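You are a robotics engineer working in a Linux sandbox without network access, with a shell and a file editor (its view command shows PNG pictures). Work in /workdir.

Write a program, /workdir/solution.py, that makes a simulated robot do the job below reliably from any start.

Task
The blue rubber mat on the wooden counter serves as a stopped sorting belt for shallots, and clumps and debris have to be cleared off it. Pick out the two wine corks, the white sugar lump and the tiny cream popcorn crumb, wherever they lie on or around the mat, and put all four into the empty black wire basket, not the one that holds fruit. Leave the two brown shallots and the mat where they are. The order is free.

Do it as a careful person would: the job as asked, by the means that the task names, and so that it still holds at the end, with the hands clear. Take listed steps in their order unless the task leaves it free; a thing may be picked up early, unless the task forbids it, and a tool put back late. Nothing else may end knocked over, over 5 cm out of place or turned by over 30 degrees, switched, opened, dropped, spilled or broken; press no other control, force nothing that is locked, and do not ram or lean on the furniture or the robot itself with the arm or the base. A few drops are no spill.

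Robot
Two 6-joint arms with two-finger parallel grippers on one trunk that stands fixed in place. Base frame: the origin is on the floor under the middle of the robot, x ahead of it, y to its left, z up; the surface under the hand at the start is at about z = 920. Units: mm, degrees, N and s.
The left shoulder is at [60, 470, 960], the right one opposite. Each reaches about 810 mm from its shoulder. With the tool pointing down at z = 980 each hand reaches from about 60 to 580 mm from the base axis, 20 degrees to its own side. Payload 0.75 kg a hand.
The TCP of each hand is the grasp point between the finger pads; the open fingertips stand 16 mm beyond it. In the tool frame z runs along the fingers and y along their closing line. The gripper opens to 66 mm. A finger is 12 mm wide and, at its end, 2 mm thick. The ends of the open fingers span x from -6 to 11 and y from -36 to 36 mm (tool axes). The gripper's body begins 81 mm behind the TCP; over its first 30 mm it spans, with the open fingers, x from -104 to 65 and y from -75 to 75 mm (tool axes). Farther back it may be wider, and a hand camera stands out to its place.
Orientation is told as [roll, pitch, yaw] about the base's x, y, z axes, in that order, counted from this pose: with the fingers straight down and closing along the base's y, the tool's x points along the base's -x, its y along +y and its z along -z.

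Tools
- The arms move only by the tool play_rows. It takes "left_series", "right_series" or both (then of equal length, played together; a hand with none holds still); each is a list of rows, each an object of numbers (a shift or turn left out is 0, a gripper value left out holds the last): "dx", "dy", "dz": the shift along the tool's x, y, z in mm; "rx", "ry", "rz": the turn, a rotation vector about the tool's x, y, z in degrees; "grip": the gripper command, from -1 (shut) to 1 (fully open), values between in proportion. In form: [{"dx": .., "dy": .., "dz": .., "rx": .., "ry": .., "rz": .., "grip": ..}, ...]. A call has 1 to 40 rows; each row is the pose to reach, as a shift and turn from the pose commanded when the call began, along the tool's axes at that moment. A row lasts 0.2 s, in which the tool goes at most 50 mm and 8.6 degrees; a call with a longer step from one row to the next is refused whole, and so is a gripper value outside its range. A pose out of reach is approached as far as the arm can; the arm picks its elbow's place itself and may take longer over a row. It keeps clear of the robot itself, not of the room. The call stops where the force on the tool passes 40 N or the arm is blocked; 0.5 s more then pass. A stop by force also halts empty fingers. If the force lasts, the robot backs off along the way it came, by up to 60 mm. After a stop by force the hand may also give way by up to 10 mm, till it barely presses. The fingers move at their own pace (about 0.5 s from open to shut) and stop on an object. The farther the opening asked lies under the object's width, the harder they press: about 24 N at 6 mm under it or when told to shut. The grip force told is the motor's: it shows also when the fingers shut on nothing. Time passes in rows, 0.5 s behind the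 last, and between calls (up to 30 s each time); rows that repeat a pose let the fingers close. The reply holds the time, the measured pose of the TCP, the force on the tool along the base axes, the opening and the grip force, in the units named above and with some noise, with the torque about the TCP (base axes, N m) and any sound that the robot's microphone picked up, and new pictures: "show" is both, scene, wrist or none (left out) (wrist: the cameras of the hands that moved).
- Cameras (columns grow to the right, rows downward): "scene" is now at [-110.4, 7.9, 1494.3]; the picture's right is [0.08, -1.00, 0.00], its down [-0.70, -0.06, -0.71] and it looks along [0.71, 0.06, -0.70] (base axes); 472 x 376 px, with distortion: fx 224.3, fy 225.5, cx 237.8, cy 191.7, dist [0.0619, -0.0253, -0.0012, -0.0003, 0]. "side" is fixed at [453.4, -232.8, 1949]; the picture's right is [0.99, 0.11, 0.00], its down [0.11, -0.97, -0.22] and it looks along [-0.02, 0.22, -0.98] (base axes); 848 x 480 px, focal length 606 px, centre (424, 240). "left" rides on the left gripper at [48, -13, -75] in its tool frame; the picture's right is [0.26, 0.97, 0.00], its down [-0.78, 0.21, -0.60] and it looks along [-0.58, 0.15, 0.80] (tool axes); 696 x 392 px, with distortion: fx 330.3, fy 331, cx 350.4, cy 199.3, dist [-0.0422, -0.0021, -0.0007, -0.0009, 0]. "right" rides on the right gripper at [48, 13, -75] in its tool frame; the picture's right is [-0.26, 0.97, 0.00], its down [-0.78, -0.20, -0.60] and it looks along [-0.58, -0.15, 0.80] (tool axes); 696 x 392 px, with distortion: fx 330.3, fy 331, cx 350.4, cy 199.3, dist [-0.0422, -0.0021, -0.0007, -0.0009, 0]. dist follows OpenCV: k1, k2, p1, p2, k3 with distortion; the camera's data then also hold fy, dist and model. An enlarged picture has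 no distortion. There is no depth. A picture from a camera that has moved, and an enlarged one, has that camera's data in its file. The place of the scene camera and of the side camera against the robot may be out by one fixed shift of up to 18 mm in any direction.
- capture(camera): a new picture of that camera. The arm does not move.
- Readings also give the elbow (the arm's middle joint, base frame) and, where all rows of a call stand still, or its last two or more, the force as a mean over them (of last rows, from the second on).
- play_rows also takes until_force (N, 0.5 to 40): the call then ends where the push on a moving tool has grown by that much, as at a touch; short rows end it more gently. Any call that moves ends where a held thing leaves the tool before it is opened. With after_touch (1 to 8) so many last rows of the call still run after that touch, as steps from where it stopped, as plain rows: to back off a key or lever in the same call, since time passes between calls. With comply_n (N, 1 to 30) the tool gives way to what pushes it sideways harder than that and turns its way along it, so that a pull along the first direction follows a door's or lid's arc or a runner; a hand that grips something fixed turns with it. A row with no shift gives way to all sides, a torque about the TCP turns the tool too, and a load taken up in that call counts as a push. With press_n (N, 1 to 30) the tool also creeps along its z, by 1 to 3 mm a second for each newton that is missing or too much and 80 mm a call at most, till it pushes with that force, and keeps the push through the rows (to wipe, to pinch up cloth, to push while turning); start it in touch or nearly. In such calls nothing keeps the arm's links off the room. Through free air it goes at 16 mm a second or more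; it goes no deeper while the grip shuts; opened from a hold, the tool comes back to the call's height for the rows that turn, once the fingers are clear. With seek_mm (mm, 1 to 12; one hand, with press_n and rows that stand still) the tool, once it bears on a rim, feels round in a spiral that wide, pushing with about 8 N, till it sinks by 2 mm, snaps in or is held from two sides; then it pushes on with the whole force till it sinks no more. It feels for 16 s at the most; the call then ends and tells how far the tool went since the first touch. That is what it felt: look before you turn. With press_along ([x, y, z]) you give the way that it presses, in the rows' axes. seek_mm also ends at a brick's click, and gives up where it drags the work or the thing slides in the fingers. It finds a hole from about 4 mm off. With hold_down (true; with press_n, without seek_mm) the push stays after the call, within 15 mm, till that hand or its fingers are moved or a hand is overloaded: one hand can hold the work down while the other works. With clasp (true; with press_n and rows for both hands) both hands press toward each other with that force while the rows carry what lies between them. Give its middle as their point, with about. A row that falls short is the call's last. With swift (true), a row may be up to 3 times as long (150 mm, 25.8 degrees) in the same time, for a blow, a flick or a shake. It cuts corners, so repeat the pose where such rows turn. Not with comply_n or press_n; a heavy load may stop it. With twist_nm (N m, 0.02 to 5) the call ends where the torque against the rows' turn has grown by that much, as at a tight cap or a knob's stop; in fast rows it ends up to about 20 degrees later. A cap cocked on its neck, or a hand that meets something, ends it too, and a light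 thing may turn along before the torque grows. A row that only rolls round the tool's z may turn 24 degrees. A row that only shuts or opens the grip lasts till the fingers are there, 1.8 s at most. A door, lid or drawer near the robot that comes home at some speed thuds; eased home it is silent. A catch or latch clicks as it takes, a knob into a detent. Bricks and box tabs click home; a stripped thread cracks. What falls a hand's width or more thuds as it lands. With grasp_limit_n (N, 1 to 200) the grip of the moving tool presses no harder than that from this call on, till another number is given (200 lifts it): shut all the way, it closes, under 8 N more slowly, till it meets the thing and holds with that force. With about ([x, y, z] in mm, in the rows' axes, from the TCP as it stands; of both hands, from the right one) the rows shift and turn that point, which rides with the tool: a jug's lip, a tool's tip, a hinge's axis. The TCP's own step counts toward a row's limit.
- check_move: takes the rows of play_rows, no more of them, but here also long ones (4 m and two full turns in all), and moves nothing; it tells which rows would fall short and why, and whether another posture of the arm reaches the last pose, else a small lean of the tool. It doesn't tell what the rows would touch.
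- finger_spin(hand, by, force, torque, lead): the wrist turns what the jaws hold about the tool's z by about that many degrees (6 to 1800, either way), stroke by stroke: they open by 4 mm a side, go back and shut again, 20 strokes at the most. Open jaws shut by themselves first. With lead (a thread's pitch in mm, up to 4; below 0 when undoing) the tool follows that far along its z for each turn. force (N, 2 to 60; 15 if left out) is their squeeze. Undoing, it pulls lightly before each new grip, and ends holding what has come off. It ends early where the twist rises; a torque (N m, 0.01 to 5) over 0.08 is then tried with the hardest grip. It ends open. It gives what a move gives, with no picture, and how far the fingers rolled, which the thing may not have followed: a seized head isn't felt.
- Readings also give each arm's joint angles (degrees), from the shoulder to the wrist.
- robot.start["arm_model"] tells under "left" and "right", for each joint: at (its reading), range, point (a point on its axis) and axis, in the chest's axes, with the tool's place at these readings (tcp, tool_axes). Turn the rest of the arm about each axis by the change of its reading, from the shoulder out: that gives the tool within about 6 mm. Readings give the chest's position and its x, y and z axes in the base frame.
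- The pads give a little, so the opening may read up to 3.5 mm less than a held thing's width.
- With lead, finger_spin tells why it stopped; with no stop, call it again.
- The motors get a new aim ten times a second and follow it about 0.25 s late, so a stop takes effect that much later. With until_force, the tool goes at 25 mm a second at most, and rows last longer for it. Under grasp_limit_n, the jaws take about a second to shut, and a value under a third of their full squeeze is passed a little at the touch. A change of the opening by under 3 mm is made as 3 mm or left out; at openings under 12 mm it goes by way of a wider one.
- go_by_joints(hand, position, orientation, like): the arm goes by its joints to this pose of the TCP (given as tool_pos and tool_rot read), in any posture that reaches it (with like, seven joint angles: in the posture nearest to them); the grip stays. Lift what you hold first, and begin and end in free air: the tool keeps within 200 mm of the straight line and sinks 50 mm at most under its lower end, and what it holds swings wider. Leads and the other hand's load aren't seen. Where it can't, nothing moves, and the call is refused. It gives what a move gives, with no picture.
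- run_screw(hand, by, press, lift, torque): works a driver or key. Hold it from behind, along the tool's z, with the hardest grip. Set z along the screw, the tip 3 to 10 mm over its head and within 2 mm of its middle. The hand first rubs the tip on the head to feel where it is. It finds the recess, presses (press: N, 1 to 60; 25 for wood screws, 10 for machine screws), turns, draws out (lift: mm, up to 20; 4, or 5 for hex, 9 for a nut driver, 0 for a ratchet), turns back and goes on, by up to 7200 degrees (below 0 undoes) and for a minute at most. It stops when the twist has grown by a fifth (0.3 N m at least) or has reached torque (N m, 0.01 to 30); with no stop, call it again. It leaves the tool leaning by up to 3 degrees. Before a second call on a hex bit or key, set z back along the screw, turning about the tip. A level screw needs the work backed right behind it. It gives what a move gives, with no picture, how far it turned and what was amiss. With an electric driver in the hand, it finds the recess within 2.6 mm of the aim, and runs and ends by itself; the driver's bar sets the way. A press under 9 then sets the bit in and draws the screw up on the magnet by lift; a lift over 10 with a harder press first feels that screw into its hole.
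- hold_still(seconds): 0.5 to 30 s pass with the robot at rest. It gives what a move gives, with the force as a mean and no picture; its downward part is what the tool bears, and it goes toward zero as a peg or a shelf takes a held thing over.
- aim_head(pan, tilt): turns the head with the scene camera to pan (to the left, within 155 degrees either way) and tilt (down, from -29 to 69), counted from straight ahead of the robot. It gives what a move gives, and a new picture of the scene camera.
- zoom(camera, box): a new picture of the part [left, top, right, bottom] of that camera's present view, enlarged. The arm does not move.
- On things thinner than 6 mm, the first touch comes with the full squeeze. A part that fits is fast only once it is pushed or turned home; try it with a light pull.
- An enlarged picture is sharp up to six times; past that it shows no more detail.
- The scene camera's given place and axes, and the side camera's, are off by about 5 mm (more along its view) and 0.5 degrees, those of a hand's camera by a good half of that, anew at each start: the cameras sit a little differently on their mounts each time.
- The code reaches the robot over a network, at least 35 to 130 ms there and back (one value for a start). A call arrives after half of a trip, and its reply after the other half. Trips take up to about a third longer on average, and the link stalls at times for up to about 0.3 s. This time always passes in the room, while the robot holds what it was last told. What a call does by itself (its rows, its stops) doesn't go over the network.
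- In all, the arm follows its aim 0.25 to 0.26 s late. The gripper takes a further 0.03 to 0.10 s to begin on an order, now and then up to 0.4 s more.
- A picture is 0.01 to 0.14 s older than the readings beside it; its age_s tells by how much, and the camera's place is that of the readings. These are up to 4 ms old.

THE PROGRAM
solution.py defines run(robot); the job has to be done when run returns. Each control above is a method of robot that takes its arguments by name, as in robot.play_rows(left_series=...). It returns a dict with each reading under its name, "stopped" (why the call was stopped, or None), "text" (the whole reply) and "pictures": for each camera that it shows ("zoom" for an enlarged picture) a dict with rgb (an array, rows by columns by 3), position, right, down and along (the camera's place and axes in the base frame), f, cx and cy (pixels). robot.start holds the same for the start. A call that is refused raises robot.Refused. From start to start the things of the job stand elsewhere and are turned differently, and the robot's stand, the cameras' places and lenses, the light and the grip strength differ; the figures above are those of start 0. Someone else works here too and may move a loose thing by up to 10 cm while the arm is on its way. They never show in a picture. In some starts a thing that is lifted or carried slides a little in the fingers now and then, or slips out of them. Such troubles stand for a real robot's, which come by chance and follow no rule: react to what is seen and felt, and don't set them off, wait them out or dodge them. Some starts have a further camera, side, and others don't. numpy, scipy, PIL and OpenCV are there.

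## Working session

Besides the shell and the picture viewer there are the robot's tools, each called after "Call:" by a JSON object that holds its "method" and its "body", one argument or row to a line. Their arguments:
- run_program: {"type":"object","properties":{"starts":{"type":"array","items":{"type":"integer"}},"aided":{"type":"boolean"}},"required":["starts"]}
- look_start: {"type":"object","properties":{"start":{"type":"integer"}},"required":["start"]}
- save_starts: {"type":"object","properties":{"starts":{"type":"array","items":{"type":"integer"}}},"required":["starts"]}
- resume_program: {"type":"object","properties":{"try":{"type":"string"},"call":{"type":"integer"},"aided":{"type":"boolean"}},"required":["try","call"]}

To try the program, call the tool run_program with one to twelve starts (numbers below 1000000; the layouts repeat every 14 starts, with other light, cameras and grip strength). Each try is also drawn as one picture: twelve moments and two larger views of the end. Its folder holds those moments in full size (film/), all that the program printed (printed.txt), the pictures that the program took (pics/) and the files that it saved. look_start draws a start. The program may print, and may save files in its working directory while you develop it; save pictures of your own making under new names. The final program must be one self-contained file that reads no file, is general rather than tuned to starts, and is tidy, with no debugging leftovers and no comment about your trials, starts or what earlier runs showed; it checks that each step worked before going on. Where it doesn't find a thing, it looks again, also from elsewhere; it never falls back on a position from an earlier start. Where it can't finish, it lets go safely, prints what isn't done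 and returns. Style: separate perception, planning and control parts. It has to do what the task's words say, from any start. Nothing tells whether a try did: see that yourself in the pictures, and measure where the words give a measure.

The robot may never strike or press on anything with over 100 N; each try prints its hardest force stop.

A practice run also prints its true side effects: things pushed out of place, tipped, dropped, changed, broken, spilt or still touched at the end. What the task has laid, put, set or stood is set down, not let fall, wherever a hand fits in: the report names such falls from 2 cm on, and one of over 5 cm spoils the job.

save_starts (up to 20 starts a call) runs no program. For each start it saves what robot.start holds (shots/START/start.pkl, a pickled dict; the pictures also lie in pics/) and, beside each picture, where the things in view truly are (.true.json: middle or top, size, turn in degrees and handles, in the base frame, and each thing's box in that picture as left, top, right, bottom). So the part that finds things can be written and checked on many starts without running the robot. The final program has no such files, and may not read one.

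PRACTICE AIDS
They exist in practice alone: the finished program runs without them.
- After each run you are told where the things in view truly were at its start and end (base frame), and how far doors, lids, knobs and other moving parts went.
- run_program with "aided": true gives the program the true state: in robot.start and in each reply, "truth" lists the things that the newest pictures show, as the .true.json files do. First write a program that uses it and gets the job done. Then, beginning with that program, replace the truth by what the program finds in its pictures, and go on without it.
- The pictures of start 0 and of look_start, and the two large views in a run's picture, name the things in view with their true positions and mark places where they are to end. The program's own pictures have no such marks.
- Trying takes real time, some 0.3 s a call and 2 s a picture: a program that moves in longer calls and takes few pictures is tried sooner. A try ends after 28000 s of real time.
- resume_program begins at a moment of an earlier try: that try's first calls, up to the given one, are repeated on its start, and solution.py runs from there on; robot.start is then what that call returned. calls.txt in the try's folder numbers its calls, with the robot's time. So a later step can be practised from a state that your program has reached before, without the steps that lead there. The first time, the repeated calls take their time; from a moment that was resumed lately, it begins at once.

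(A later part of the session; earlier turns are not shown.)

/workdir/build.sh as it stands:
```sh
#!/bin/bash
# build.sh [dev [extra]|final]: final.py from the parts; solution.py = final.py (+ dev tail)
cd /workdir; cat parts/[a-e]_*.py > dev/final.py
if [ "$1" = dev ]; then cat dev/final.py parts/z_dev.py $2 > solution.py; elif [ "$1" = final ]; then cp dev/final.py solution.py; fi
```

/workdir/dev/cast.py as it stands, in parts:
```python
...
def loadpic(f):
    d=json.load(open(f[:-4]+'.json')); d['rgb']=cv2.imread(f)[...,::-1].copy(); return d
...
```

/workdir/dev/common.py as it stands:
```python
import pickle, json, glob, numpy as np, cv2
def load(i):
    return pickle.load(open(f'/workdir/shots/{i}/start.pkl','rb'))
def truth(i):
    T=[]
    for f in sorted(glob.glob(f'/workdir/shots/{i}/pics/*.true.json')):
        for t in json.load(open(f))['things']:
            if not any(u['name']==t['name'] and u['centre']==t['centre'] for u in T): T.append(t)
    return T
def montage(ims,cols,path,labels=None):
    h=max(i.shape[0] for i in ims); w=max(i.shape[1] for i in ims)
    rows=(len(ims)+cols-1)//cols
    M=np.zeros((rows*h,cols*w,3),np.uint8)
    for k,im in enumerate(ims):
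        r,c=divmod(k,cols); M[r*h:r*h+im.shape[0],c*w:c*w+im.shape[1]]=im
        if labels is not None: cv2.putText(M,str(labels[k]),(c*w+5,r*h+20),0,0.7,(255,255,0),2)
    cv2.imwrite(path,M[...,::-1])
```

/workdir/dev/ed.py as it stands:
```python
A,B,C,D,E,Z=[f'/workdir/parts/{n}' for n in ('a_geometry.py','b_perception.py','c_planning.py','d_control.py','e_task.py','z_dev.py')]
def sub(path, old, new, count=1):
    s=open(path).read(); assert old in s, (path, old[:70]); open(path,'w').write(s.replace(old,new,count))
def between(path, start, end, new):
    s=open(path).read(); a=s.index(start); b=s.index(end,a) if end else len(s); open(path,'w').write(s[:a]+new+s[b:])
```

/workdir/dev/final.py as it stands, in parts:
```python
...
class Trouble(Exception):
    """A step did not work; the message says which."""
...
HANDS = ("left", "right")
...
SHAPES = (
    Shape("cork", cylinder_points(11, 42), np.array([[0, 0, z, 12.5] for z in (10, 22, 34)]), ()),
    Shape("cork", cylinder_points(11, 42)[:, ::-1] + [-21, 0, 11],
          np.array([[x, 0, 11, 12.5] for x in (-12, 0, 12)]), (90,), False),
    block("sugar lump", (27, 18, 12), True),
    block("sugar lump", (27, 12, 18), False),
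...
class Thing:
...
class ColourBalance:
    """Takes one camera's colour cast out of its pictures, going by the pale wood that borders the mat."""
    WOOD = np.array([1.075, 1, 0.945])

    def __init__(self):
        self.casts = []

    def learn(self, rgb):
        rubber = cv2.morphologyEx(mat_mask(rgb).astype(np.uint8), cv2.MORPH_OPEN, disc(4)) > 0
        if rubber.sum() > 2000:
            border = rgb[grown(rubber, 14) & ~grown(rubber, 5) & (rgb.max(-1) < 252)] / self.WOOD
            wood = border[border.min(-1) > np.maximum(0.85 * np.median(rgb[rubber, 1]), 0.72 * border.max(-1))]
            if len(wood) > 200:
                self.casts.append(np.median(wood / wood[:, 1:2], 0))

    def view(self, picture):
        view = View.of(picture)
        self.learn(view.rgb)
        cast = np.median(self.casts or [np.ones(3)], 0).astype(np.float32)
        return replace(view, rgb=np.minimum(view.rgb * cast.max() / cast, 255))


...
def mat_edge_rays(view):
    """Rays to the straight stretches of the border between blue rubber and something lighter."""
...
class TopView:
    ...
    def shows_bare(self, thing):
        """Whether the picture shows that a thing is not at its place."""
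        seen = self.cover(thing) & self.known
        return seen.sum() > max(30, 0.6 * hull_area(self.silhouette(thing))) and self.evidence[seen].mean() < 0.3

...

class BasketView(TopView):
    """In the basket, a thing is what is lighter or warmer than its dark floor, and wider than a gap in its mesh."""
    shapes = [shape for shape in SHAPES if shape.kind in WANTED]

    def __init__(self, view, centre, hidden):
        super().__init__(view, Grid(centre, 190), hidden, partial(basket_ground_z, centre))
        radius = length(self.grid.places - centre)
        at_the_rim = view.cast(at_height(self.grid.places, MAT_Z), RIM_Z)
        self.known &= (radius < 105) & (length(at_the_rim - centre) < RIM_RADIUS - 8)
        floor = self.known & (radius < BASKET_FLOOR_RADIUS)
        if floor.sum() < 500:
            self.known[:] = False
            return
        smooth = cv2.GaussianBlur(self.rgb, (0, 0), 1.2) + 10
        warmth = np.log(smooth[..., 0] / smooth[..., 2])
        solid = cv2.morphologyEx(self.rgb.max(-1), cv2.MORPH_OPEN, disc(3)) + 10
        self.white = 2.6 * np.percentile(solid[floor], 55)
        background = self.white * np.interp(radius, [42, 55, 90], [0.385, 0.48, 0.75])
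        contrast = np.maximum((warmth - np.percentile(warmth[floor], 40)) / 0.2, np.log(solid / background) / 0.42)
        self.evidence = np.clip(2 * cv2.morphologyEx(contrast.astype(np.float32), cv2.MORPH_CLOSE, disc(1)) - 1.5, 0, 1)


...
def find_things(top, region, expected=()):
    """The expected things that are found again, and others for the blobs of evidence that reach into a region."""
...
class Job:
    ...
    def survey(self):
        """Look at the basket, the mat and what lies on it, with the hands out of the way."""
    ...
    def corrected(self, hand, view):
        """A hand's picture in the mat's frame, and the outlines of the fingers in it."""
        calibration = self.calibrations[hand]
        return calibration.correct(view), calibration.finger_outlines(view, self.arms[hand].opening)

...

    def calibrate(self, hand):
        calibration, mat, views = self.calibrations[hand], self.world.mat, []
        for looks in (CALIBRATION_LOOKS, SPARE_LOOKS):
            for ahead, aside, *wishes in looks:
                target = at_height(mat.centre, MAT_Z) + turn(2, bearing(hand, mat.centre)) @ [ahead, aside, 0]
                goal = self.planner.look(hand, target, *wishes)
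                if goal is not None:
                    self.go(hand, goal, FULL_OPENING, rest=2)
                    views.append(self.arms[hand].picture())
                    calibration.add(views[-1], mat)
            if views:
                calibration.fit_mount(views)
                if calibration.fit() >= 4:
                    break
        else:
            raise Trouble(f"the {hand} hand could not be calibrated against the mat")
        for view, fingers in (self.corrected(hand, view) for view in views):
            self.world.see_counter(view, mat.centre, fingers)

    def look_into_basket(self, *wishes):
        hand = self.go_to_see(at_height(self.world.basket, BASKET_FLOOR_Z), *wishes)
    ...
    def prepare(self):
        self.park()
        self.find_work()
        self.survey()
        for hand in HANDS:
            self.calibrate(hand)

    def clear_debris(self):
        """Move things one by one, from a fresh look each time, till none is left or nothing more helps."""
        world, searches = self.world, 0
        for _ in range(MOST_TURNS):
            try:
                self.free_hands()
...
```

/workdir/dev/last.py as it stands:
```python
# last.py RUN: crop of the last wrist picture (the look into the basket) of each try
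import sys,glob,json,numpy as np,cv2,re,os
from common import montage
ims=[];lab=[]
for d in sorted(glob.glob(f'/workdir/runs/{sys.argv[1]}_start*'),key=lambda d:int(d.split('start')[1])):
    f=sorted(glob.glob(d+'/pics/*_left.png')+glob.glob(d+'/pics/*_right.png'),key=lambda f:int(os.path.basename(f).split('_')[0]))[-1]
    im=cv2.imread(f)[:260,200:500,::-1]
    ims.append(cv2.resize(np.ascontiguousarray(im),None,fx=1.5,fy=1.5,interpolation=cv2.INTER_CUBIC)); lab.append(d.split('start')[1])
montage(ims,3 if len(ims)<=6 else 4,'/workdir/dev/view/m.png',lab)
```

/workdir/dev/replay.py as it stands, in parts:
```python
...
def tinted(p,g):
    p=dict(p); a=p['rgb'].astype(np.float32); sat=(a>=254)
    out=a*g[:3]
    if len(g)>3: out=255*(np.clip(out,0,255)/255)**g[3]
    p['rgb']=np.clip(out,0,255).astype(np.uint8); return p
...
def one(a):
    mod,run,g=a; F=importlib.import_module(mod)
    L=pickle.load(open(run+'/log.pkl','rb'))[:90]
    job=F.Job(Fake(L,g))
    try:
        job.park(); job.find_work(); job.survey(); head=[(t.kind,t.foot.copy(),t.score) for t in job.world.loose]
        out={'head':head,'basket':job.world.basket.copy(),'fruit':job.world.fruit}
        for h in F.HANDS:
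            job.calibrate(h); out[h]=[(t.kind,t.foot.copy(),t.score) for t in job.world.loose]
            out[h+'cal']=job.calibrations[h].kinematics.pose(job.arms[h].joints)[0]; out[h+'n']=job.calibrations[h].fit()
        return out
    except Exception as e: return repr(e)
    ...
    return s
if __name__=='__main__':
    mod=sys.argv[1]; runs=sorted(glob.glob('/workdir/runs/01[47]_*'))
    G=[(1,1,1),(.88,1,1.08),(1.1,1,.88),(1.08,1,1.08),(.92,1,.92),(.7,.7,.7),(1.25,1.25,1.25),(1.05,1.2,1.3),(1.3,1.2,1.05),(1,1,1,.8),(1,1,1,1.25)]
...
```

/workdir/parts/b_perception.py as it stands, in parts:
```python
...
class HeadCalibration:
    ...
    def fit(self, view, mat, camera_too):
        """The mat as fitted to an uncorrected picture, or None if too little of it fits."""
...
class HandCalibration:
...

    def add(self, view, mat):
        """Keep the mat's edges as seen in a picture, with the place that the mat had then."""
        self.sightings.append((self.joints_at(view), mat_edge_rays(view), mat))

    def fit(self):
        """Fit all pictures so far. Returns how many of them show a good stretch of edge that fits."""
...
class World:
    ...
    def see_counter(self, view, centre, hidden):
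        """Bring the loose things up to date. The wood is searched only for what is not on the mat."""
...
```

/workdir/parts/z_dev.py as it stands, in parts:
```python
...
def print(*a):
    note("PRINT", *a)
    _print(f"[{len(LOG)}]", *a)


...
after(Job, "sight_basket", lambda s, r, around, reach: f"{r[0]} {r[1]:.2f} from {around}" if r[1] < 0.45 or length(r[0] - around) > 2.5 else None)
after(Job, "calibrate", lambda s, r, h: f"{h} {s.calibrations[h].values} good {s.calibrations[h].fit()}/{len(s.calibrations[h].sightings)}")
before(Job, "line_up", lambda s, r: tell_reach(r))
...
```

```bash
cd /workdir/dev; export OMP_NUM_THREADS=1 OPENBLAS_NUM_THREADS=1; cat > replay2.py <<'E'
from replay import *
import final as F
from dataclasses import replace
def one(a):
    run,g=a; g=np.array(g); L=pickle.load(open(run+'/log.pkl','rb')); S=pickle.load(open(run+'/seen.pkl','rb'))
    bal={h:F.ColourBalance() for h in F.HANDS}; done=0; notes=[]; prev=[]; sc=[]
    for s in S:
        if s['cls']!='BasketView': continue
        for e in L[max(done,1):s['n']]:
            for c,p in e['pictures'].items():
                if c in bal: v=bal[c].view(tinted(p,g))
        done=s['n']
        v=replace(v,place=s['place'],axes=s['axes'])
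        top=F.BasketView(v,s['basket'],())
        was=[F.Thing(F.SHAPES[i],foot,yaw,score) for i,foot,yaw,score in s['found']]
        exp=[replace(t,foot=t.foot+[1.5,-1.5,0]) for t in was]
        new=F.find_things(top,top.known,exp)
        for t in was:
            m=[u.score for u in new if u.kind==t.kind and np.linalg.norm(u.foot-t.foot)<10]
            if not m: notes.append(f'{s["n"]} LOST {t.kind} was {t.score:.2f}'+(' BARE' if top.shows_bare(t) else ''))
            else: sc.append(m[0]-t.score)
        for u in new:
            if not any(u.kind==t.kind and np.linalg.norm(u.foot-t.foot)<10 for t in was): notes.append(f'{s["n"]} extra {u.kind} {u.score:.2f}')
    return notes,sc
if __name__=='__main__':
    runs=sorted(glob.glob('/workdir/runs/01[47]_*'))
    G=[(1,1,1),(.88,1,1.08),(1.1,1,.88),(.7,.7,.7),(1.25,1.25,1.25),(1,1,1,.8),(1,1,1,1.25)]
    with Pool(2) as P:
        for g in G:
            R=P.map(one,[(r,g) for r in runs]); sc=np.concatenate([x[1] for x in R]); print('==',g,len(sc),'%.3f %.3f'%(sc.mean(),sc.min()),flush=True)
            for r,(n,_) in zip(runs,R):
                if n: print('  ',r[-11:],n)
E
time timeout 500 python3 replay2.py; python3 - <<'E'
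from cast import *
b=ColourBalance()
for f in sorted(glob.glob('/workdir/runs/019_start95/pics/0[3-6]*_right.png')): print(len(mat_edge_rays(b.view(loadpic(f)))),end=' ')
print(np.median(b.casts,0))
for i,c in ((1020,'scene'),(1019,'left'),(1033,'side'),(1042,'scene')):
    b=ColourBalance(); print(i,len(mat_edge_rays(b.view(loadpic(f'/workdir/shots/{i}/pics/000_{c}.png')))),b.casts)
E
```

```text
== (1, 1, 1) 111 0.001 -0.022
== (0.88, 1, 1.08) 111 -0.000 -0.075
== (1.1, 1, 0.88) 111 -0.001 -0.076
== (0.7, 0.7, 0.7) 111 0.000 -0.095
== (1.25, 1.25, 1.25) 111 -0.006 -0.072
== (1, 1, 1, 0.8) 108 -0.035 -0.190
   017_start72 ['165 LOST cork was 0.60', '165 LOST sugar lump was 0.71', '165 extra sugar lump 0.65', '211 LOST cork was 0.62']
== (1, 1, 1, 1.25) 109 -0.002 -0.259
   014_start60 ['249 LOST cork was 0.84', '249 LOST cork was 0.83']
56 122 66 94 34 43 52 62 62 [0.87 1.   1.08]
1020 37 [array([0.9 , 1.  , 1.06])]
1019 16 [array([0.91, 1.  , 1.1 ])]
1033 76 [array([0.9 , 1.  , 1.07])]
1042 27 [array([0.97, 1.  , 0.97])]
real	1m9.521s
user	2m4.959s
sys	0m5.657s
```

```bash
cd /workdir/dev; python3 - <<'E'
from ed import *
sub(B,'''    def add(self, view, mat):
''','''    def forget(self):
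        self.values, self.sightings = self.prior.copy(), []

    def add(self, view, mat):
''')
sub(E,'''    def calibrate(self, hand):
''','''    def calibrate(self, hand):
        """Fit an arm to its camera's pictures of the mat. Returns whether enough of them agree."""
''')
sub(E,'''        else:
            raise Trouble(f"the {hand} hand could not be calibrated against the mat")
        for view, fingers in (self.corrected(hand, view) for view in views):
            self.world.see_counter(view, mat.centre, fingers)
''','''        else:
            calibration.forget()
            return False
        for view, fingers in (self.corrected(hand, view) for view in views):
            self.world.see_counter(view, mat.centre, fingers)
        return True
''')
sub(E,'''        self.survey()
        for hand in HANDS:
            self.calibrate(hand)
''','''        for hand in HANDS:
            for _ in range(3):
                self.survey()
                if self.calibrate(hand):
                    break
            else:
                raise Trouble(f"the {hand} hand could not be calibrated against the mat")
''')
sub(Z,'''good {s.calibrations[h].fit()}/{len(s.calibrations[h].sightings)}")''','''good {r and s.calibrations[h].fit()}/{len(s.calibrations[h].sightings)} cast {np.median(s.arms[h].balance.casts, 0) * 100} head {np.median(s.head.balance.casts, 0) * 100}")''')
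E
cd ..; ./build.sh dev; python3 -c "import solution"; grep -c . runs/019_start97/calls.txt; grep -i -E "stop|force" runs/019_start97/calls.txt runs/019_start86/calls.txt | head
```

```text
232
```

Call:
{"method": "run_program", "body": {
  "starts": [95,97,86,1020,1019,1031,1029,1034,1001,1038]
}}

```text
start 95: the program ran to its end; ended at 383 s after 211 calls; force stops 0; side effects: none; picture: runs/023_start95/film.png
truly, at the start (base frame, mm): wine cork middle [298.0, 46.0, 944.0], turned -126.0 degrees; mesh basket middle [520.0, -130.0, 973.0], turned -90.0 degrees; wine cork middle [413.0, 137.0, 944.0], turned -174.0 degrees; popcorn crumb middle [503.0, 172.0, 928.0], turned -117.0 degrees; sugar lump middle [359.0, 136.0, 929.0], turned 100.0 degrees; shallot middle [381.0, 277.0, 937.0], turned -90.0 degrees; apple middle [521.0, -426.0, 956.0], turned -95.0 degrees; fruit basket middle [570.0, -435.0, 988.0], turned -90.0 degrees; apple middle [562.0, -491.0, 957.0], turned -87.0 degrees; drying mat middle [460.0, 175.0, 921.0], turned -90.0 degrees; apple middle [579.0, -384.0, 959.0], turned -72.0 degrees; orange middle [624.0, -443.0, 961.0], turned -91.0 degrees; shallot middle [584.0, 281.0, 936.0], turned -90.0 degrees
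truly, at the end (base frame, mm): wine cork middle [539.0, -157.0, 935.0], turned -76.0 degrees; mesh basket middle [520.0, -130.0, 973.0], turned -90.0 degrees; wine cork middle [528.0, -90.0, 945.0], turned 179.0 degrees; popcorn crumb middle [542.0, -116.0, 929.0], turned -145.0 degrees; sugar lump middle [503.0, -115.0, 930.0], turned 39.0 degrees; shallot middle [381.0, 277.0, 937.0], turned -90.0 degrees; apple middle [521.0, -426.0, 956.0], turned -95.0 degrees; fruit basket middle [570.0, -435.0, 988.0], turned -90.0 degrees; apple middle [562.0, -491.0, 957.0], turned -87.0 degrees; apple middle [579.0, -384.0, 959.0], turned -72.0 degrees; orange middle [624.0, -443.0, 961.0], turned -91.0 degrees; drying mat middle [460.0, 175.0, 921.0], turned -90.0 degrees; shallot middle [584.0, 281.0, 936.0], turned -90.0 degrees
truly, parts that move: peninsula cabinet top drawer slides from 0 (shut) to 434 (open) mm: 0 at the start, 0 to 0 on the way, 0 at the end
[158] Setback: no sure hold of the cork, with the fingers 0 mm apart.
[212] Done: both corks, the sugar lump and the popcorn crumb are in the basket.
cpu 32 s, robot time 382 s, calls 212

start 97: the program ran to its end; ended at 431 s after 241 calls; force stops 0; side effects: none; picture: runs/023_start97/film.png
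truly, at the start (base frame, mm): wine cork middle [406.0, 230.0, 944.0], turned 94.0 degrees; mesh basket middle [534.0, -59.0, 973.0], turned -179.0 degrees; wine cork middle [562.0, 316.0, 944.0], turned 111.0 degrees; popcorn crumb middle [512.0, 299.0, 928.0], turned 108.0 degrees; sugar lump middle [551.0, 132.0, 929.0], turned -115.0 degrees; shallot middle [471.0, 331.0, 937.0], turned -90.0 degrees; apple middle [611.0, -372.0, 956.0], turned -95.0 degrees; drying mat middle [550.0, 229.0, 921.0], turned -90.0 degrees; apple middle [652.0, -437.0, 957.0], turned -87.0 degrees; fruit basket middle [660.0, -381.0, 988.0], turned -90.0 degrees; apple middle [669.0, -330.0, 959.0], turned -72.0 degrees
truly, at the end (base frame, mm): wine cork middle [504.0, -60.0, 945.0], turned 138.0 degrees; mesh basket middle [534.0, -59.0, 973.0], turned -179.0 degrees; wine cork middle [559.0, -23.0, 945.0], turned 97.0 degrees; popcorn crumb middle [525.0, -25.0, 929.0], turned 48.0 degrees; sugar lump middle [551.0, -66.0, 930.0], turned -125.0 degrees; shallot middle [471.0, 331.0, 937.0], turned -90.0 degrees; apple middle [611.0, -372.0, 956.0], turned -95.0 degrees; apple middle [652.0, -437.0, 957.0], turned -87.0 degrees; drying mat middle [550.0, 229.0, 921.0], turned -90.0 degrees; fruit basket middle [660.0, -381.0, 988.0], turned -90.0 degrees
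truly, parts that move: peninsula cabinet top drawer slides from 0 (shut) to 434 (open) mm: 0 at the start, 0 to 0 on the way, 0 at the end
[94] Setback: no sure hold of the popcorn crumb, with the fingers 15 mm apart.
[242] Done: both corks, the sugar lump and the popcorn crumb are in the basket.
cpu 36 s, robot time 430 s, calls 242

start 86: the program ran to its end; ended at 502 s after 289 calls; force stops 4, the hardest at 40 N; side effects: none; picture: runs/023_start86/film.png
truly, at the start (base frame, mm): wine cork middle [462.0, 19.0, 944.0], turned -151.0 degrees; mesh basket middle [695.0, -166.0, 973.0], turned -93.0 degrees; wine cork middle [568.0, 128.0, 944.0], turned 25.0 degrees; popcorn crumb middle [463.0, 173.0, 928.0], turned 152.0 degrees; sugar lump middle [666.0, 183.0, 929.0], turned 115.0 degrees; shallot middle [546.0, 227.0, 937.0], turned -90.0 degrees; apple middle [686.0, -476.0, 956.0], turned -95.0 degrees; drying mat middle [625.0, 125.0, 921.0], turned -90.0 degrees
truly, at the end (base frame, mm): wine cork middle [723.0, -141.0, 945.0], turned -172.0 degrees; mesh basket middle [695.0, -166.0, 973.0], turned -93.0 degrees; wine cork middle [694.0, -139.0, 945.0], turned -7.0 degrees; sugar lump middle [729.0, -194.0, 932.0], turned 105.0 degrees; shallot middle [546.0, 227.0, 937.0], turned -90.0 degrees
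[86] Setback: no sure hold of the sugar lump, with the fingers 0 mm apart.
[290] Done: both corks, the sugar lump and the popcorn crumb are in the basket.
cpu 46 s, robot time 502 s, calls 290

start 1020: the program ran to its end; ended at 445 s after 251 calls; force stops 0; side effects: none; picture: runs/023_start1020/film.png
truly, at the start (base frame, mm): wine cork middle [364.0, 114.0, 944.0], turned -58.0 degrees; mesh basket middle [560.0, -111.0, 973.0], turned -90.0 degrees; wine cork middle [667.0, 181.0, 944.0], turned 138.0 degrees; popcorn crumb middle [389.0, 171.0, 928.0], turned 92.0 degrees; sugar lump middle [514.0, 97.0, 929.0], turned -42.0 degrees; shallot middle [421.0, 296.0, 937.0], turned -90.0 degrees; apple middle [561.0, -407.0, 956.0], turned -95.0 degrees; fruit basket middle [610.0, -416.0, 988.0], turned -90.0 degrees; apple middle [602.0, -472.0, 957.0], turned -87.0 degrees; drying mat middle [500.0, 194.0, 921.0], turned -90.0 degrees; apple middle [619.0, -365.0, 959.0], turned -72.0 degrees; orange middle [664.0, -424.0, 961.0], turned -91.0 degrees; shallot middle [624.0, 300.0, 936.0], turned -90.0 degrees
truly, at the end (base frame, mm): wine cork middle [558.0, -139.0, 945.0], turned -106.0 degrees; mesh basket middle [560.0, -111.0, 973.0], turned -90.0 degrees; wine cork middle [572.0, -71.0, 945.0], turned 99.0 degrees; sugar lump middle [587.0, -108.0, 930.0], turned -146.0 degrees; shallot middle [421.0, 296.0, 937.0], turned -90.0 degrees; apple middle [561.0, -407.0, 956.0], turned -95.0 degrees; fruit basket middle [610.0, -416.0, 988.0], turned -90.0 degrees; apple middle [602.0, -472.0, 957.0], turned -87.0 degrees; apple middle [619.0, -365.0, 959.0], turned -72.0 degrees; drying mat middle [500.0, 194.0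, 921.0], turned -90.0 degrees
[110] Setback: no sure hold of the popcorn crumb, with the fingers 14 mm apart.
[147] Setback: no sure hold of the popcorn crumb, with the fingers 14 mm apart.
[252] Done: both corks, the sugar lump and the popcorn crumb are in the basket.
cpu 39 s, robot time 445 s, calls 252

start 1019: the program ran to its end; ended at 386 s after 225 calls; force stops 0; side effects: none; picture: runs/023_start1019/film.png
truly, at the start (base frame, mm): wine cork middle [298.0, 46.0, 944.0], turned -126.0 degrees; mesh basket middle [520.0, -130.0, 973.0], turned -90.0 degrees; wine cork middle [413.0, 137.0, 944.0], turned -174.0 degrees; popcorn crumb middle [503.0, 172.0, 928.0], turned -117.0 degrees; sugar lump middle [359.0, 136.0, 929.0], turned 100.0 degrees; apple middle [521.0, -426.0, 956.0], turned -95.0 degrees; shallot middle [381.0, 277.0, 937.0], turned -90.0 degrees; fruit basket middle [570.0, -435.0, 988.0], turned -90.0 degrees; apple middle [562.0, -491.0, 957.0], turned -87.0 degrees; apple middle [579.0, -384.0, 959.0], turned -72.0 degrees; orange middle [624.0, -443.0, 961.0], turned -91.0 degrees; shallot middle [584.0, 281.0, 936.0], turned -90.0 degrees; drying mat middle [460.0, 175.0, 921.0], turned -90.0 degrees
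truly, at the end (base frame, mm): wine cork middle [505.0, -106.0, 945.0], turned -153.0 degrees; mesh basket middle [520.0, -130.0, 973.0], turned -90.0 degrees; wine cork middle [494.0, -155.0, 945.0], turned 125.0 degrees; popcorn crumb middle [544.0, -113.0, 929.0], turned -144.0 degrees; sugar lump middle [539.0, -153.0, 930.0], turned 127.0 degrees; shallot middle [381.0, 277.0, 937.0], turned -90.0 degrees; apple middle [521.0, -426.0, 956.0], turned -95.0 degrees; fruit basket middle [570.0, -435.0, 988.0], turned -90.0 degrees; apple middle [562.0, -491.0, 957.0], turned -87.0 degrees; apple middle [579.0, -384.0, 959.0], turned -72.0 degrees; orange middle [624.0, -443.0, 961.0], turned -91.0 degrees; drying mat middle [460.0, 175.0, 921.0], turned -90.0 degrees; shallot middle [584.0, 281.0, 936.0], turned -90.0 degrees
truly, parts that move: peninsula cabinet top drawer slides from 0 (shut) to 434 (open) mm: 0 at the start, 0 to 0 on the way, 0 at the end
[109] Setback: no sure hold of the sugar lump, with the fingers 0 mm apart.
[120] Setback: something holds the right hand back from the sugar lump.
[226] Done: both corks, the sugar lump and the popcorn crumb are in the basket.
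cpu 36 s, robot time 385 s, calls 226

start 1031: the program ran to its end; ended at 391 s after 214 calls; force stops 0; side effects: none; picture: runs/023_start1031/film.png
truly, at the start (base frame, mm): wine cork middle [400.0, 52.0, 944.0], turned -90.0 degrees; mesh basket middle [610.0, -213.0, 973.0], turned -90.0 degrees; wine cork middle [496.0, 55.0, 944.0], turned -94.0 degrees; sugar lump middle [514.0, 107.0, 929.0], turned -16.0 degrees; apple middle [611.0, -509.0, 956.0], turned -95.0 degrees; shallot middle [471.0, 194.0, 937.0], turned -90.0 degrees; fruit basket middle [660.0, -518.0, 988.0], turned -90.0 degrees; apple middle [652.0, -574.0, 957.0], turned -87.0 degrees; apple middle [669.0, -467.0, 959.0], turned -72.0 degrees
truly, at the end (base frame, mm): wine cork middle [599.0, -249.0, 945.0], turned -134.0 degrees; mesh basket middle [610.0, -213.0, 973.0], turned -90.0 degrees; wine cork middle [582.0, -198.0, 945.0], turned -90.0 degrees; popcorn crumb middle [614.0, -186.0, 929.0], turned -156.0 degrees; sugar lump middle [634.0, -225.0, 930.0], turned -64.0 degrees; apple middle [611.0, -509.0, 956.0], turned -95.0 degrees; shallot middle [471.0, 194.0, 937.0], turned -90.0 degrees; fruit basket middle [660.0, -518.0, 988.0], turned -90.0 degrees
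[112] Setback: no sure hold of the sugar lump, with the fingers 0 mm apart.
[215] Done: both corks, the sugar lump and the popcorn crumb are in the basket.
cpu 33 s, robot time 391 s, calls 215

start 1029: the program ran to its end; ended at 463 s after 266 calls; force stops 0; side effects: none; picture: runs/023_start1029/film.png
truly, at the start (base frame, mm): wine cork middle [489.0, 131.0, 944.0], turned 27.0 degrees; mesh basket middle [509.0, -112.0, 973.0], turned 173.0 degrees; wine cork middle [542.0, 151.0, 944.0], turned -77.0 degrees; popcorn crumb middle [360.0, 220.0, 928.0], turned -164.0 degrees; sugar lump middle [433.0, 208.0, 929.0], turned 87.0 degrees; shallot middle [383.0, 277.0, 937.0], turned -90.0 degrees; apple middle [523.0, -426.0, 956.0], turned -95.0 degrees; fruit basket middle [572.0, -435.0, 988.0], turned -90.0 degrees; apple middle [564.0, -491.0, 957.0], turned -87.0 degrees; drying mat middle [462.0, 175.0, 921.0], turned -90.0 degrees; apple middle [581.0, -384.0, 959.0], turned -72.0 degrees; orange middle [626.0, -443.0, 961.0], turned -91.0 degrees; shallot middle [586.0, 281.0, 936.0], turned -90.0 degrees
truly, at the end (base frame, mm): wine cork middle [410.0, -136.0, 945.0], turned -26.0 degrees; mesh basket middle [437.0, -153.0, 973.0], turned 173.0 degrees; wine cork middle [418.0, -187.0, 945.0], turned -161.0 degrees; popcorn crumb middle [450.0, -179.0, 929.0], turned 133.0 degrees; sugar lump middle [454.0, -137.0, 930.0], turned 39.0 degrees; shallot middle [383.0, 277.0, 937.0], turned -90.0 degrees; apple middle [523.0, -426.0, 956.0], turned -95.0 degrees; fruit basket middle [572.0, -435.0, 988.0], turned -90.0 degrees; apple middle [564.0, -491.0, 957.0], turned -87.0 degrees; apple middle [581.0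, -384.0, 959.0], turned -72.0 degrees; orange middle [626.0, -443.0, 961.0], turned -91.0 degrees; drying mat middle [462.0, 175.0, 921.0], turned -90.0 degrees; shallot middle [586.0, 281.0, 936.0], turned -90.0 degrees
truly, parts that move: peninsula cabinet top drawer slides from 0 (shut) to 434 (open) mm: 0 at the start, 0 to 0 on the way, 0 at the end
[108] Setback: no sure hold of the popcorn crumb, with the fingers 24 mm apart.
[146] Setback: no sure hold of the popcorn crumb, with the fingers 14 mm apart.
[267] Done: both corks, the sugar lump and the popcorn crumb are in the basket.
cpu 41 s, robot time 463 s, calls 267

start 1034: the program ran to its end; ended at 404 s after 234 calls; force stops 0; side effects: none; picture: runs/023_start1034/film.png
truly, at the start (base frame, mm): wine cork middle [364.0, 114.0, 944.0], turned -58.0 degrees; mesh basket middle [560.0, -111.0, 973.0], turned -90.0 degrees; wine cork middle [667.0, 181.0, 944.0], turned 138.0 degrees; sugar lump middle [514.0, 97.0, 929.0], turned -42.0 degrees; shallot middle [421.0, 296.0, 937.0], turned -90.0 degrees; apple middle [561.0, -407.0, 956.0], turned -95.0 degrees; fruit basket middle [610.0, -416.0, 988.0], turned -90.0 degrees; apple middle [602.0, -472.0, 957.0], turned -87.0 degrees; apple middle [619.0, -365.0, 959.0], turned -72.0 degrees; orange middle [664.0, -424.0, 961.0], turned -91.0 degrees; drying mat middle [500.0, 194.0, 921.0], turned -90.0 degrees; shallot middle [624.0, 300.0, 936.0], turned -90.0 degrees
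truly, at the end (base frame, mm): wine cork middle [530.0, -97.0, 945.0], turned -61.0 degrees; mesh basket middle [560.0, -111.0, 973.0], turned -90.0 degrees; wine cork middle [553.0, -146.0, 945.0], turned 74.0 degrees; sugar lump middle [569.0, -87.0, 930.0], turned -146.0 degrees; shallot middle [421.0, 296.0, 937.0], turned -90.0 degrees; apple middle [561.0, -407.0, 956.0], turned -95.0 degrees; fruit basket middle [610.0, -416.0, 988.0], turned -90.0 degrees; apple middle [602.0, -472.0, 957.0], turned -87.0 degrees; apple middle [619.0, -365.0, 959.0], turned -72.0 degrees; drying mat middle [500.0, 194.0, 921.0], turned -90.0 degrees
[109] Setback: no sure hold of the popcorn crumb, with the fingers 14 mm apart.
[235] Done: both corks, the sugar lump and the popcorn crumb are in the basket.
cpu 38 s, robot time 404 s, calls 235

start 1001: the program ran to its end; ended at 454 s after 257 calls; force stops 0; side effects: none; picture: runs/023_start1001/film.png
truly, at the start (base frame, mm): wine cork middle [489.0, 131.0, 944.0], turned 27.0 degrees; mesh basket middle [509.0, -112.0, 973.0], turned 173.0 degrees; wine cork middle [542.0, 151.0, 944.0], turned -77.0 degrees; popcorn crumb middle [360.0, 220.0, 928.0], turned -164.0 degrees; sugar lump middle [433.0, 208.0, 929.0], turned 87.0 degrees; shallot middle [383.0, 277.0, 937.0], turned -90.0 degrees; apple middle [523.0, -426.0, 956.0], turned -95.0 degrees; fruit basket middle [572.0, -435.0, 988.0], turned -90.0 degrees; apple middle [564.0, -491.0, 957.0], turned -87.0 degrees; drying mat middle [462.0, 175.0, 921.0], turned -90.0 degrees; apple middle [581.0, -384.0, 959.0], turned -72.0 degrees; orange middle [626.0, -443.0, 961.0], turned -91.0 degrees; shallot middle [586.0,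 281.0, 936.0], turned -90.0 degrees
truly, at the end (base frame, mm): wine cork middle [526.0, -139.0, 945.0], turned -58.0 degrees; mesh basket middle [510.0, -112.0, 973.0], turned 173.0 degrees; wine cork middle [483.0, -125.0, 945.0], turned 171.0 degrees; sugar lump middle [534.0, -94.0, 930.0], turned 38.0 degrees; shallot middle [383.0, 277.0, 937.0], turned -90.0 degrees; apple middle [523.0, -426.0, 956.0], turned -95.0 degrees; fruit basket middle [572.0, -435.0, 988.0], turned -90.0 degrees; apple middle [564.0, -491.0, 957.0], turned -87.0 degrees; apple middle [581.0, -384.0, 959.0], turned -72.0 degrees; orange middle [626.0, -443.0, 961.0], turned -91.0 degrees; drying mat middle [462.0, 175.0, 921.0], turned -90.0 degrees; shallot middle [586.0, 281.0, 936.0], turned -90.0 degrees
truly, parts that move: peninsula cabinet top drawer slides from 0 (shut) to 434 (open) mm: 0 at the start, 0 to 0 on the way, 0 at the end
[135] Setback: no sure hold of the popcorn crumb, with the fingers 14 mm apart.
[258] Done: both corks, the sugar lump and the popcorn crumb are in the basket.
cpu 38 s, robot time 454 s, calls 258

start 1038: the program ran to its end; ended at 391 s after 230 calls; force stops 2, the hardest at 40 N; side effects: none; picture: runs/023_start1038/film.png
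truly, at the start (base frame, mm): wine cork middle [462.0, 19.0, 944.0], turned -151.0 degrees; mesh basket middle [695.0, -166.0, 973.0], turned -93.0 degrees; wine cork middle [568.0, 128.0, 944.0], turned 25.0 degrees; popcorn crumb middle [463.0, 173.0, 928.0], turned 152.0 degrees; sugar lump middle [666.0, 183.0, 929.0], turned 115.0 degrees; shallot middle [546.0, 227.0, 937.0], turned -90.0 degrees; apple middle [686.0, -476.0, 956.0], turned -95.0 degrees; drying mat middle [625.0, 125.0, 921.0], turned -90.0 degrees
truly, at the end (base frame, mm): wine cork middle [731.0, -200.0, 945.0], turned 169.0 degrees; mesh basket middle [695.0, -166.0, 973.0], turned -93.0 degrees; wine cork middle [707.0, -119.0, 947.0], turned 0.0 degrees; sugar lump middle [718.0, -170.0, 930.0], turned 98.0 degrees; shallot middle [546.0, 227.0, 937.0], turned -90.0 degrees
truly, parts that move: peninsula cabinet top drawer slides from 0 (shut) to 434 (open) mm: 0 at the start, 0 to 0 on the way, 0 at the end
[231] Done: both corks, the sugar lump and the popcorn crumb are in the basket.
cpu 35 s, robot time 391 s, calls 231
```

```bash
cd /workdir/dev; python3 last.py 023; cd ..; grep -h calibrate runs/023_*/log.txt | sed 's/\[[^]]*\] good/good/' ; echo; grep -B3 -A3 STOPPED runs/023_start86/log.txt runs/023_start1038/log.txt | cut -c14-260
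```

```text
[ 25   34.4] calibrate left good 6/6 cast [ 96.8 100.  102.3] head [ 94.5 100.  104.2]
[ 46   68.8] calibrate right good 6/6 cast [ 95.9 100.  104.1] head [ 94.5 100.  104.2]
[ 24   31.4] calibrate left good 6/6 cast [ 93.7 100.  103.8] head [ 99.3 100.  100.3]
[ 45   65.0] calibrate right good 5/6 cast [ 97.  100.  101.2] head [ 99.3 100.  100.3]
[ 25   35.3] calibrate left good 6/6 cast [ 98.5 100.  101.9] head [ 91.7 100.  104.7]
[ 46   69.9] calibrate right good 6/6 cast [ 95.4 100.  102.3] head [ 91.7 100.  104.7]
[ 25   34.0] calibrate left good 6/6 cast [ 97.8 100.  101.4] head [ 97.2 100.  101.7]
[ 46   66.8] calibrate right good 6/6 cast [ 95.1 100.  104.5] head [ 96.4 100.  102.2]
[ 24   32.9] calibrate left good 6/6 cast [ 93.1 100.  104.5] head [ 95.1 100.  102.3]
[ 45   69.9] calibrate right good 6/6 cast [ 97.8 100.  102.9] head [ 95.1 100.  102.3]
[ 24   32.4] calibrate left good 6/6 cast [ 99.5 100.   98.8] head [ 96.9 100.  101.3]
[ 45   65.3] calibrate right good 6/6 cast [ 99.1 100.   98.9] head [ 96.9 100.  101.3]
[ 25   33.9] calibrate left good 6/6 cast [104.  100.   98.1] head [ 96.3 100.  104.2]
[ 46   66.3] calibrate right good 6/6 cast [ 98.8 100.  102.7] head [ 96.3 100.  104.2]
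[ 25   32.8] calibrate left good 6/6 cast [104.5 100.   98.9] head [106.1 100.   97.6]
[ 46   63.9] calibrate right good 5/6 cast [100.4 100.   99.6] head [106.1 100.   97.6]
[ 25   35.9] calibrate left good 6/6 cast [100.6 100.  100.8] head [ 98.5 100.  101.5]
[ 46   70.8] calibrate right good 6/6 cast [ 87.1 100.  107.7] head [ 98.5 100.  101.5]
[ 25   35.1] calibrate left good 6/6 cast [ 96.3 100.   99.8] head [ 97.9 100.   99. ]
[ 46   68.4] calibrate right good 6/6 cast [ 98.7 100.   99.3] head [ 97.9 100.   99. ]

t86/log.txt-[179  307.1] follow right to [ 704.5 -143.6  959.6] err [3.3 0.9 7.6] F [-6.8, -4.4, 3.6] w 21.0
t86/log.txt-[179  307.1] approach right err [3.3 0.9 7.6] joints [-0.   0.4 -1.8 -0.1  0.4 -0.2] force [-6.8, -4.4, 3.6]
t86/log.txt-[180  308.5] grip right (34.0,) width 33.9 force 0.0
t86/log.txt:[181  309.7] STOPPED stopped in row 3 (right hand): the force on the tool passed its limit at 40 N (the readings are from after the stop); the commanded pose is now the measured one [1.1, -0.1, -0.1] [-32.5, -15.4, -5.4]
t86/log.txt-[182  313.3] follow right to [ 696.9 -147.3 1098.3] err [  2.6   5.2 -13.4] F [-3.7, -1.4, -9.7] w 33.9
t86/log.txt-[183  316.9] follow right to [ 510.8 -214.4 1106.7] err [-2.6 -2.6  0.1] F [21.1, 11.9, 8.7] w 65.8
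t86/log.txt-[186  318.5] found Basket popco(733,-184 y135 s0.79) cork(739,-147 y0 s0.77)

t86/log.txt-[275  478.6] follow right to [ 685.6 -142.9 1043.6] err [-1.  -2.1  2.2] F [-13.7, -6.0, -1.2] w 21.0
t86/log.txt-[276  478.6] REACH right cork(707,-148 y159 s0.96) yaw 41 lean 44 open 34 bend 24 cost 13.2 tcp [ 701.8 -153.4  961.8]
t86/log.txt-[277  482.1] follow right to [ 687.7 -141.9  969.9] err [ 3.2  0.8 -0.1] F [-29.0, -13.1, -6.0] w 21.0
t86/log.txt:[278  483.7] STOPPED stopped in row 5 (right hand): the force on the tool passed its limit at 40 N (the readings are from after the stop); the commanded pose is now the measured one [-0.3, -1.0, 0.6] [-26.3, -11.1, -6.5]
t86/log.txt-[279  484.9] follow right to [ 687.4 -142.   960.2] err [ 0.7  0.4 -1. ] F [29.7, 13.3, 1.8] w 21.0
t86/log.txt-[279  484.9] approach right err [ 0.7  0.4 -1. ] joints [ 0.   0.3 -0.5 -0.1  0.1  0.4] force [29.7, 13.3, 1.8]
t86/log.txt-[280  486.3] grip right (34.0,) width 33.9 force 0.0
t86/log.txt:[281  487.2] STOPPED stopped in row 3 (right hand): the force on the tool passed its limit at 40 N (the readings are from after the stop); the commanded pose is now the measured one [0.2, -0.5, 1.4] [-12.5, -7.3, -0.8]
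t86/log.txt-[282  491.0] follow right to [ 679.9 -145.5 1095.7] err [ 1.7 -1.1 -9. ] F [32.2, 15.5, 8.2] w 33.9
t86/log.txt:[283  491.7] STOPPED stopped in row 1 (right hand): the force on the tool passed its limit at 40 N (the readings are from after the stop); the commanded pose is now the measured one [-0.6, 1.1, 0.8] [-13.4, -6.7, -7.2]
t86/log.txt-[284  496.1] follow right to [ 510.9 -214.4 1106.7] err [ 0.7  0.5 -5. ] F [21.2, 12.0, 9.5] w 66.1
t86/log.txt-[287  497.7] found Basket sugar(746,-199 y15 s0.80) cork(708,-145 y159 s0.80) popco(733,-183 y0 s0.69) cork(740,-146 y0 s0.75)
t86/log.txt-[287  497.7] see_basket STORED cork(708,-145 y159 s0.80) sugar(746,-199 y15 s0.80) cork(740,-146 y0 s0.75) popco(733,-183 y0 s0.69)

t1038/log.txt-[ 95  152.1] approach right err [1.  0.7 0.6] joints [-0.  -0.   0.2  0.  -0.7 -0.2] force [-4.5, -2.6, 1.5]
t1038/log.txt-[ 96  153.4] grip right (30.5,) width 30.4 force 0.0
t1038/log.txt-[ 97  157.7] follow right to [ 701.7 -170.7 1092.1] err [-1.9  2.1  9.6] F [30.7, 16.2, 8.4] w 30.4
t1038/log.txt:[ 98  158.4] STOPPED stopped in row 1 (right hand): the force on the tool passed its limit at 40 N (the readings are from after the stop); the commanded pose is now the measured one [2.4, -0.5, 4.6] [10.4, 5.7, 5.3]
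t1038/log.txt-[ 99  162.4] follow right to [ 513.3 -220.5 1106.2] err [ 1.2  0.5 -2.7] F [21.5, 12.1, 10.7] w 66.1
t1038/log.txt-[102  163.9] found Basket sugar(710,-166 y10 s0.80)
t1038/log.txt-[102  163.9] see_basket STORED sugar(710,-166 y10 s0.80)

t1038/log.txt-[146  243.3] follow right to [ 697.7 -133.2  953.9] err [ 0.1 -0.3 -2.5] F [8.9, 5.5, 6.1] w 11.0
t1038/log.txt-[146  243.3] approach right err [ 0.1 -0.3 -2.5] joints [-0.   0.2 -0.1  0.1  0.1  0.1] force [8.9, 5.5, 6.1]
t1038/log.txt-[147  244.5] grip right (24.0,) width 24.3 force 0.1
t1038/log.txt:[148  245.6] STOPPED stopped in row 3 (right hand): the force on the tool passed its limit at 40 N (the readings are from after the stop); the commanded pose is now the measured one [0.0, -0.7, 1.9] [-26.3, -13.0, -3.4]
t1038/log.txt-[149  249.3] follow right to [ 690.4 -136.9 1095.9] err [  1.3   0.2 -12.7] F [-3.1, -1.8, -10.0] w 24.3
t1038/log.txt-[150  252.9] follow right to [ 513.1 -220.4 1106. ] err [ 2.9 -1.3  0.3] F [21.5, 11.1, 10.4] w 66.1
t1038/log.txt-[153  254.4] found Basket popco(698,-131 y144 s0.80) sugar(715,-165 y3 s0.69)
```

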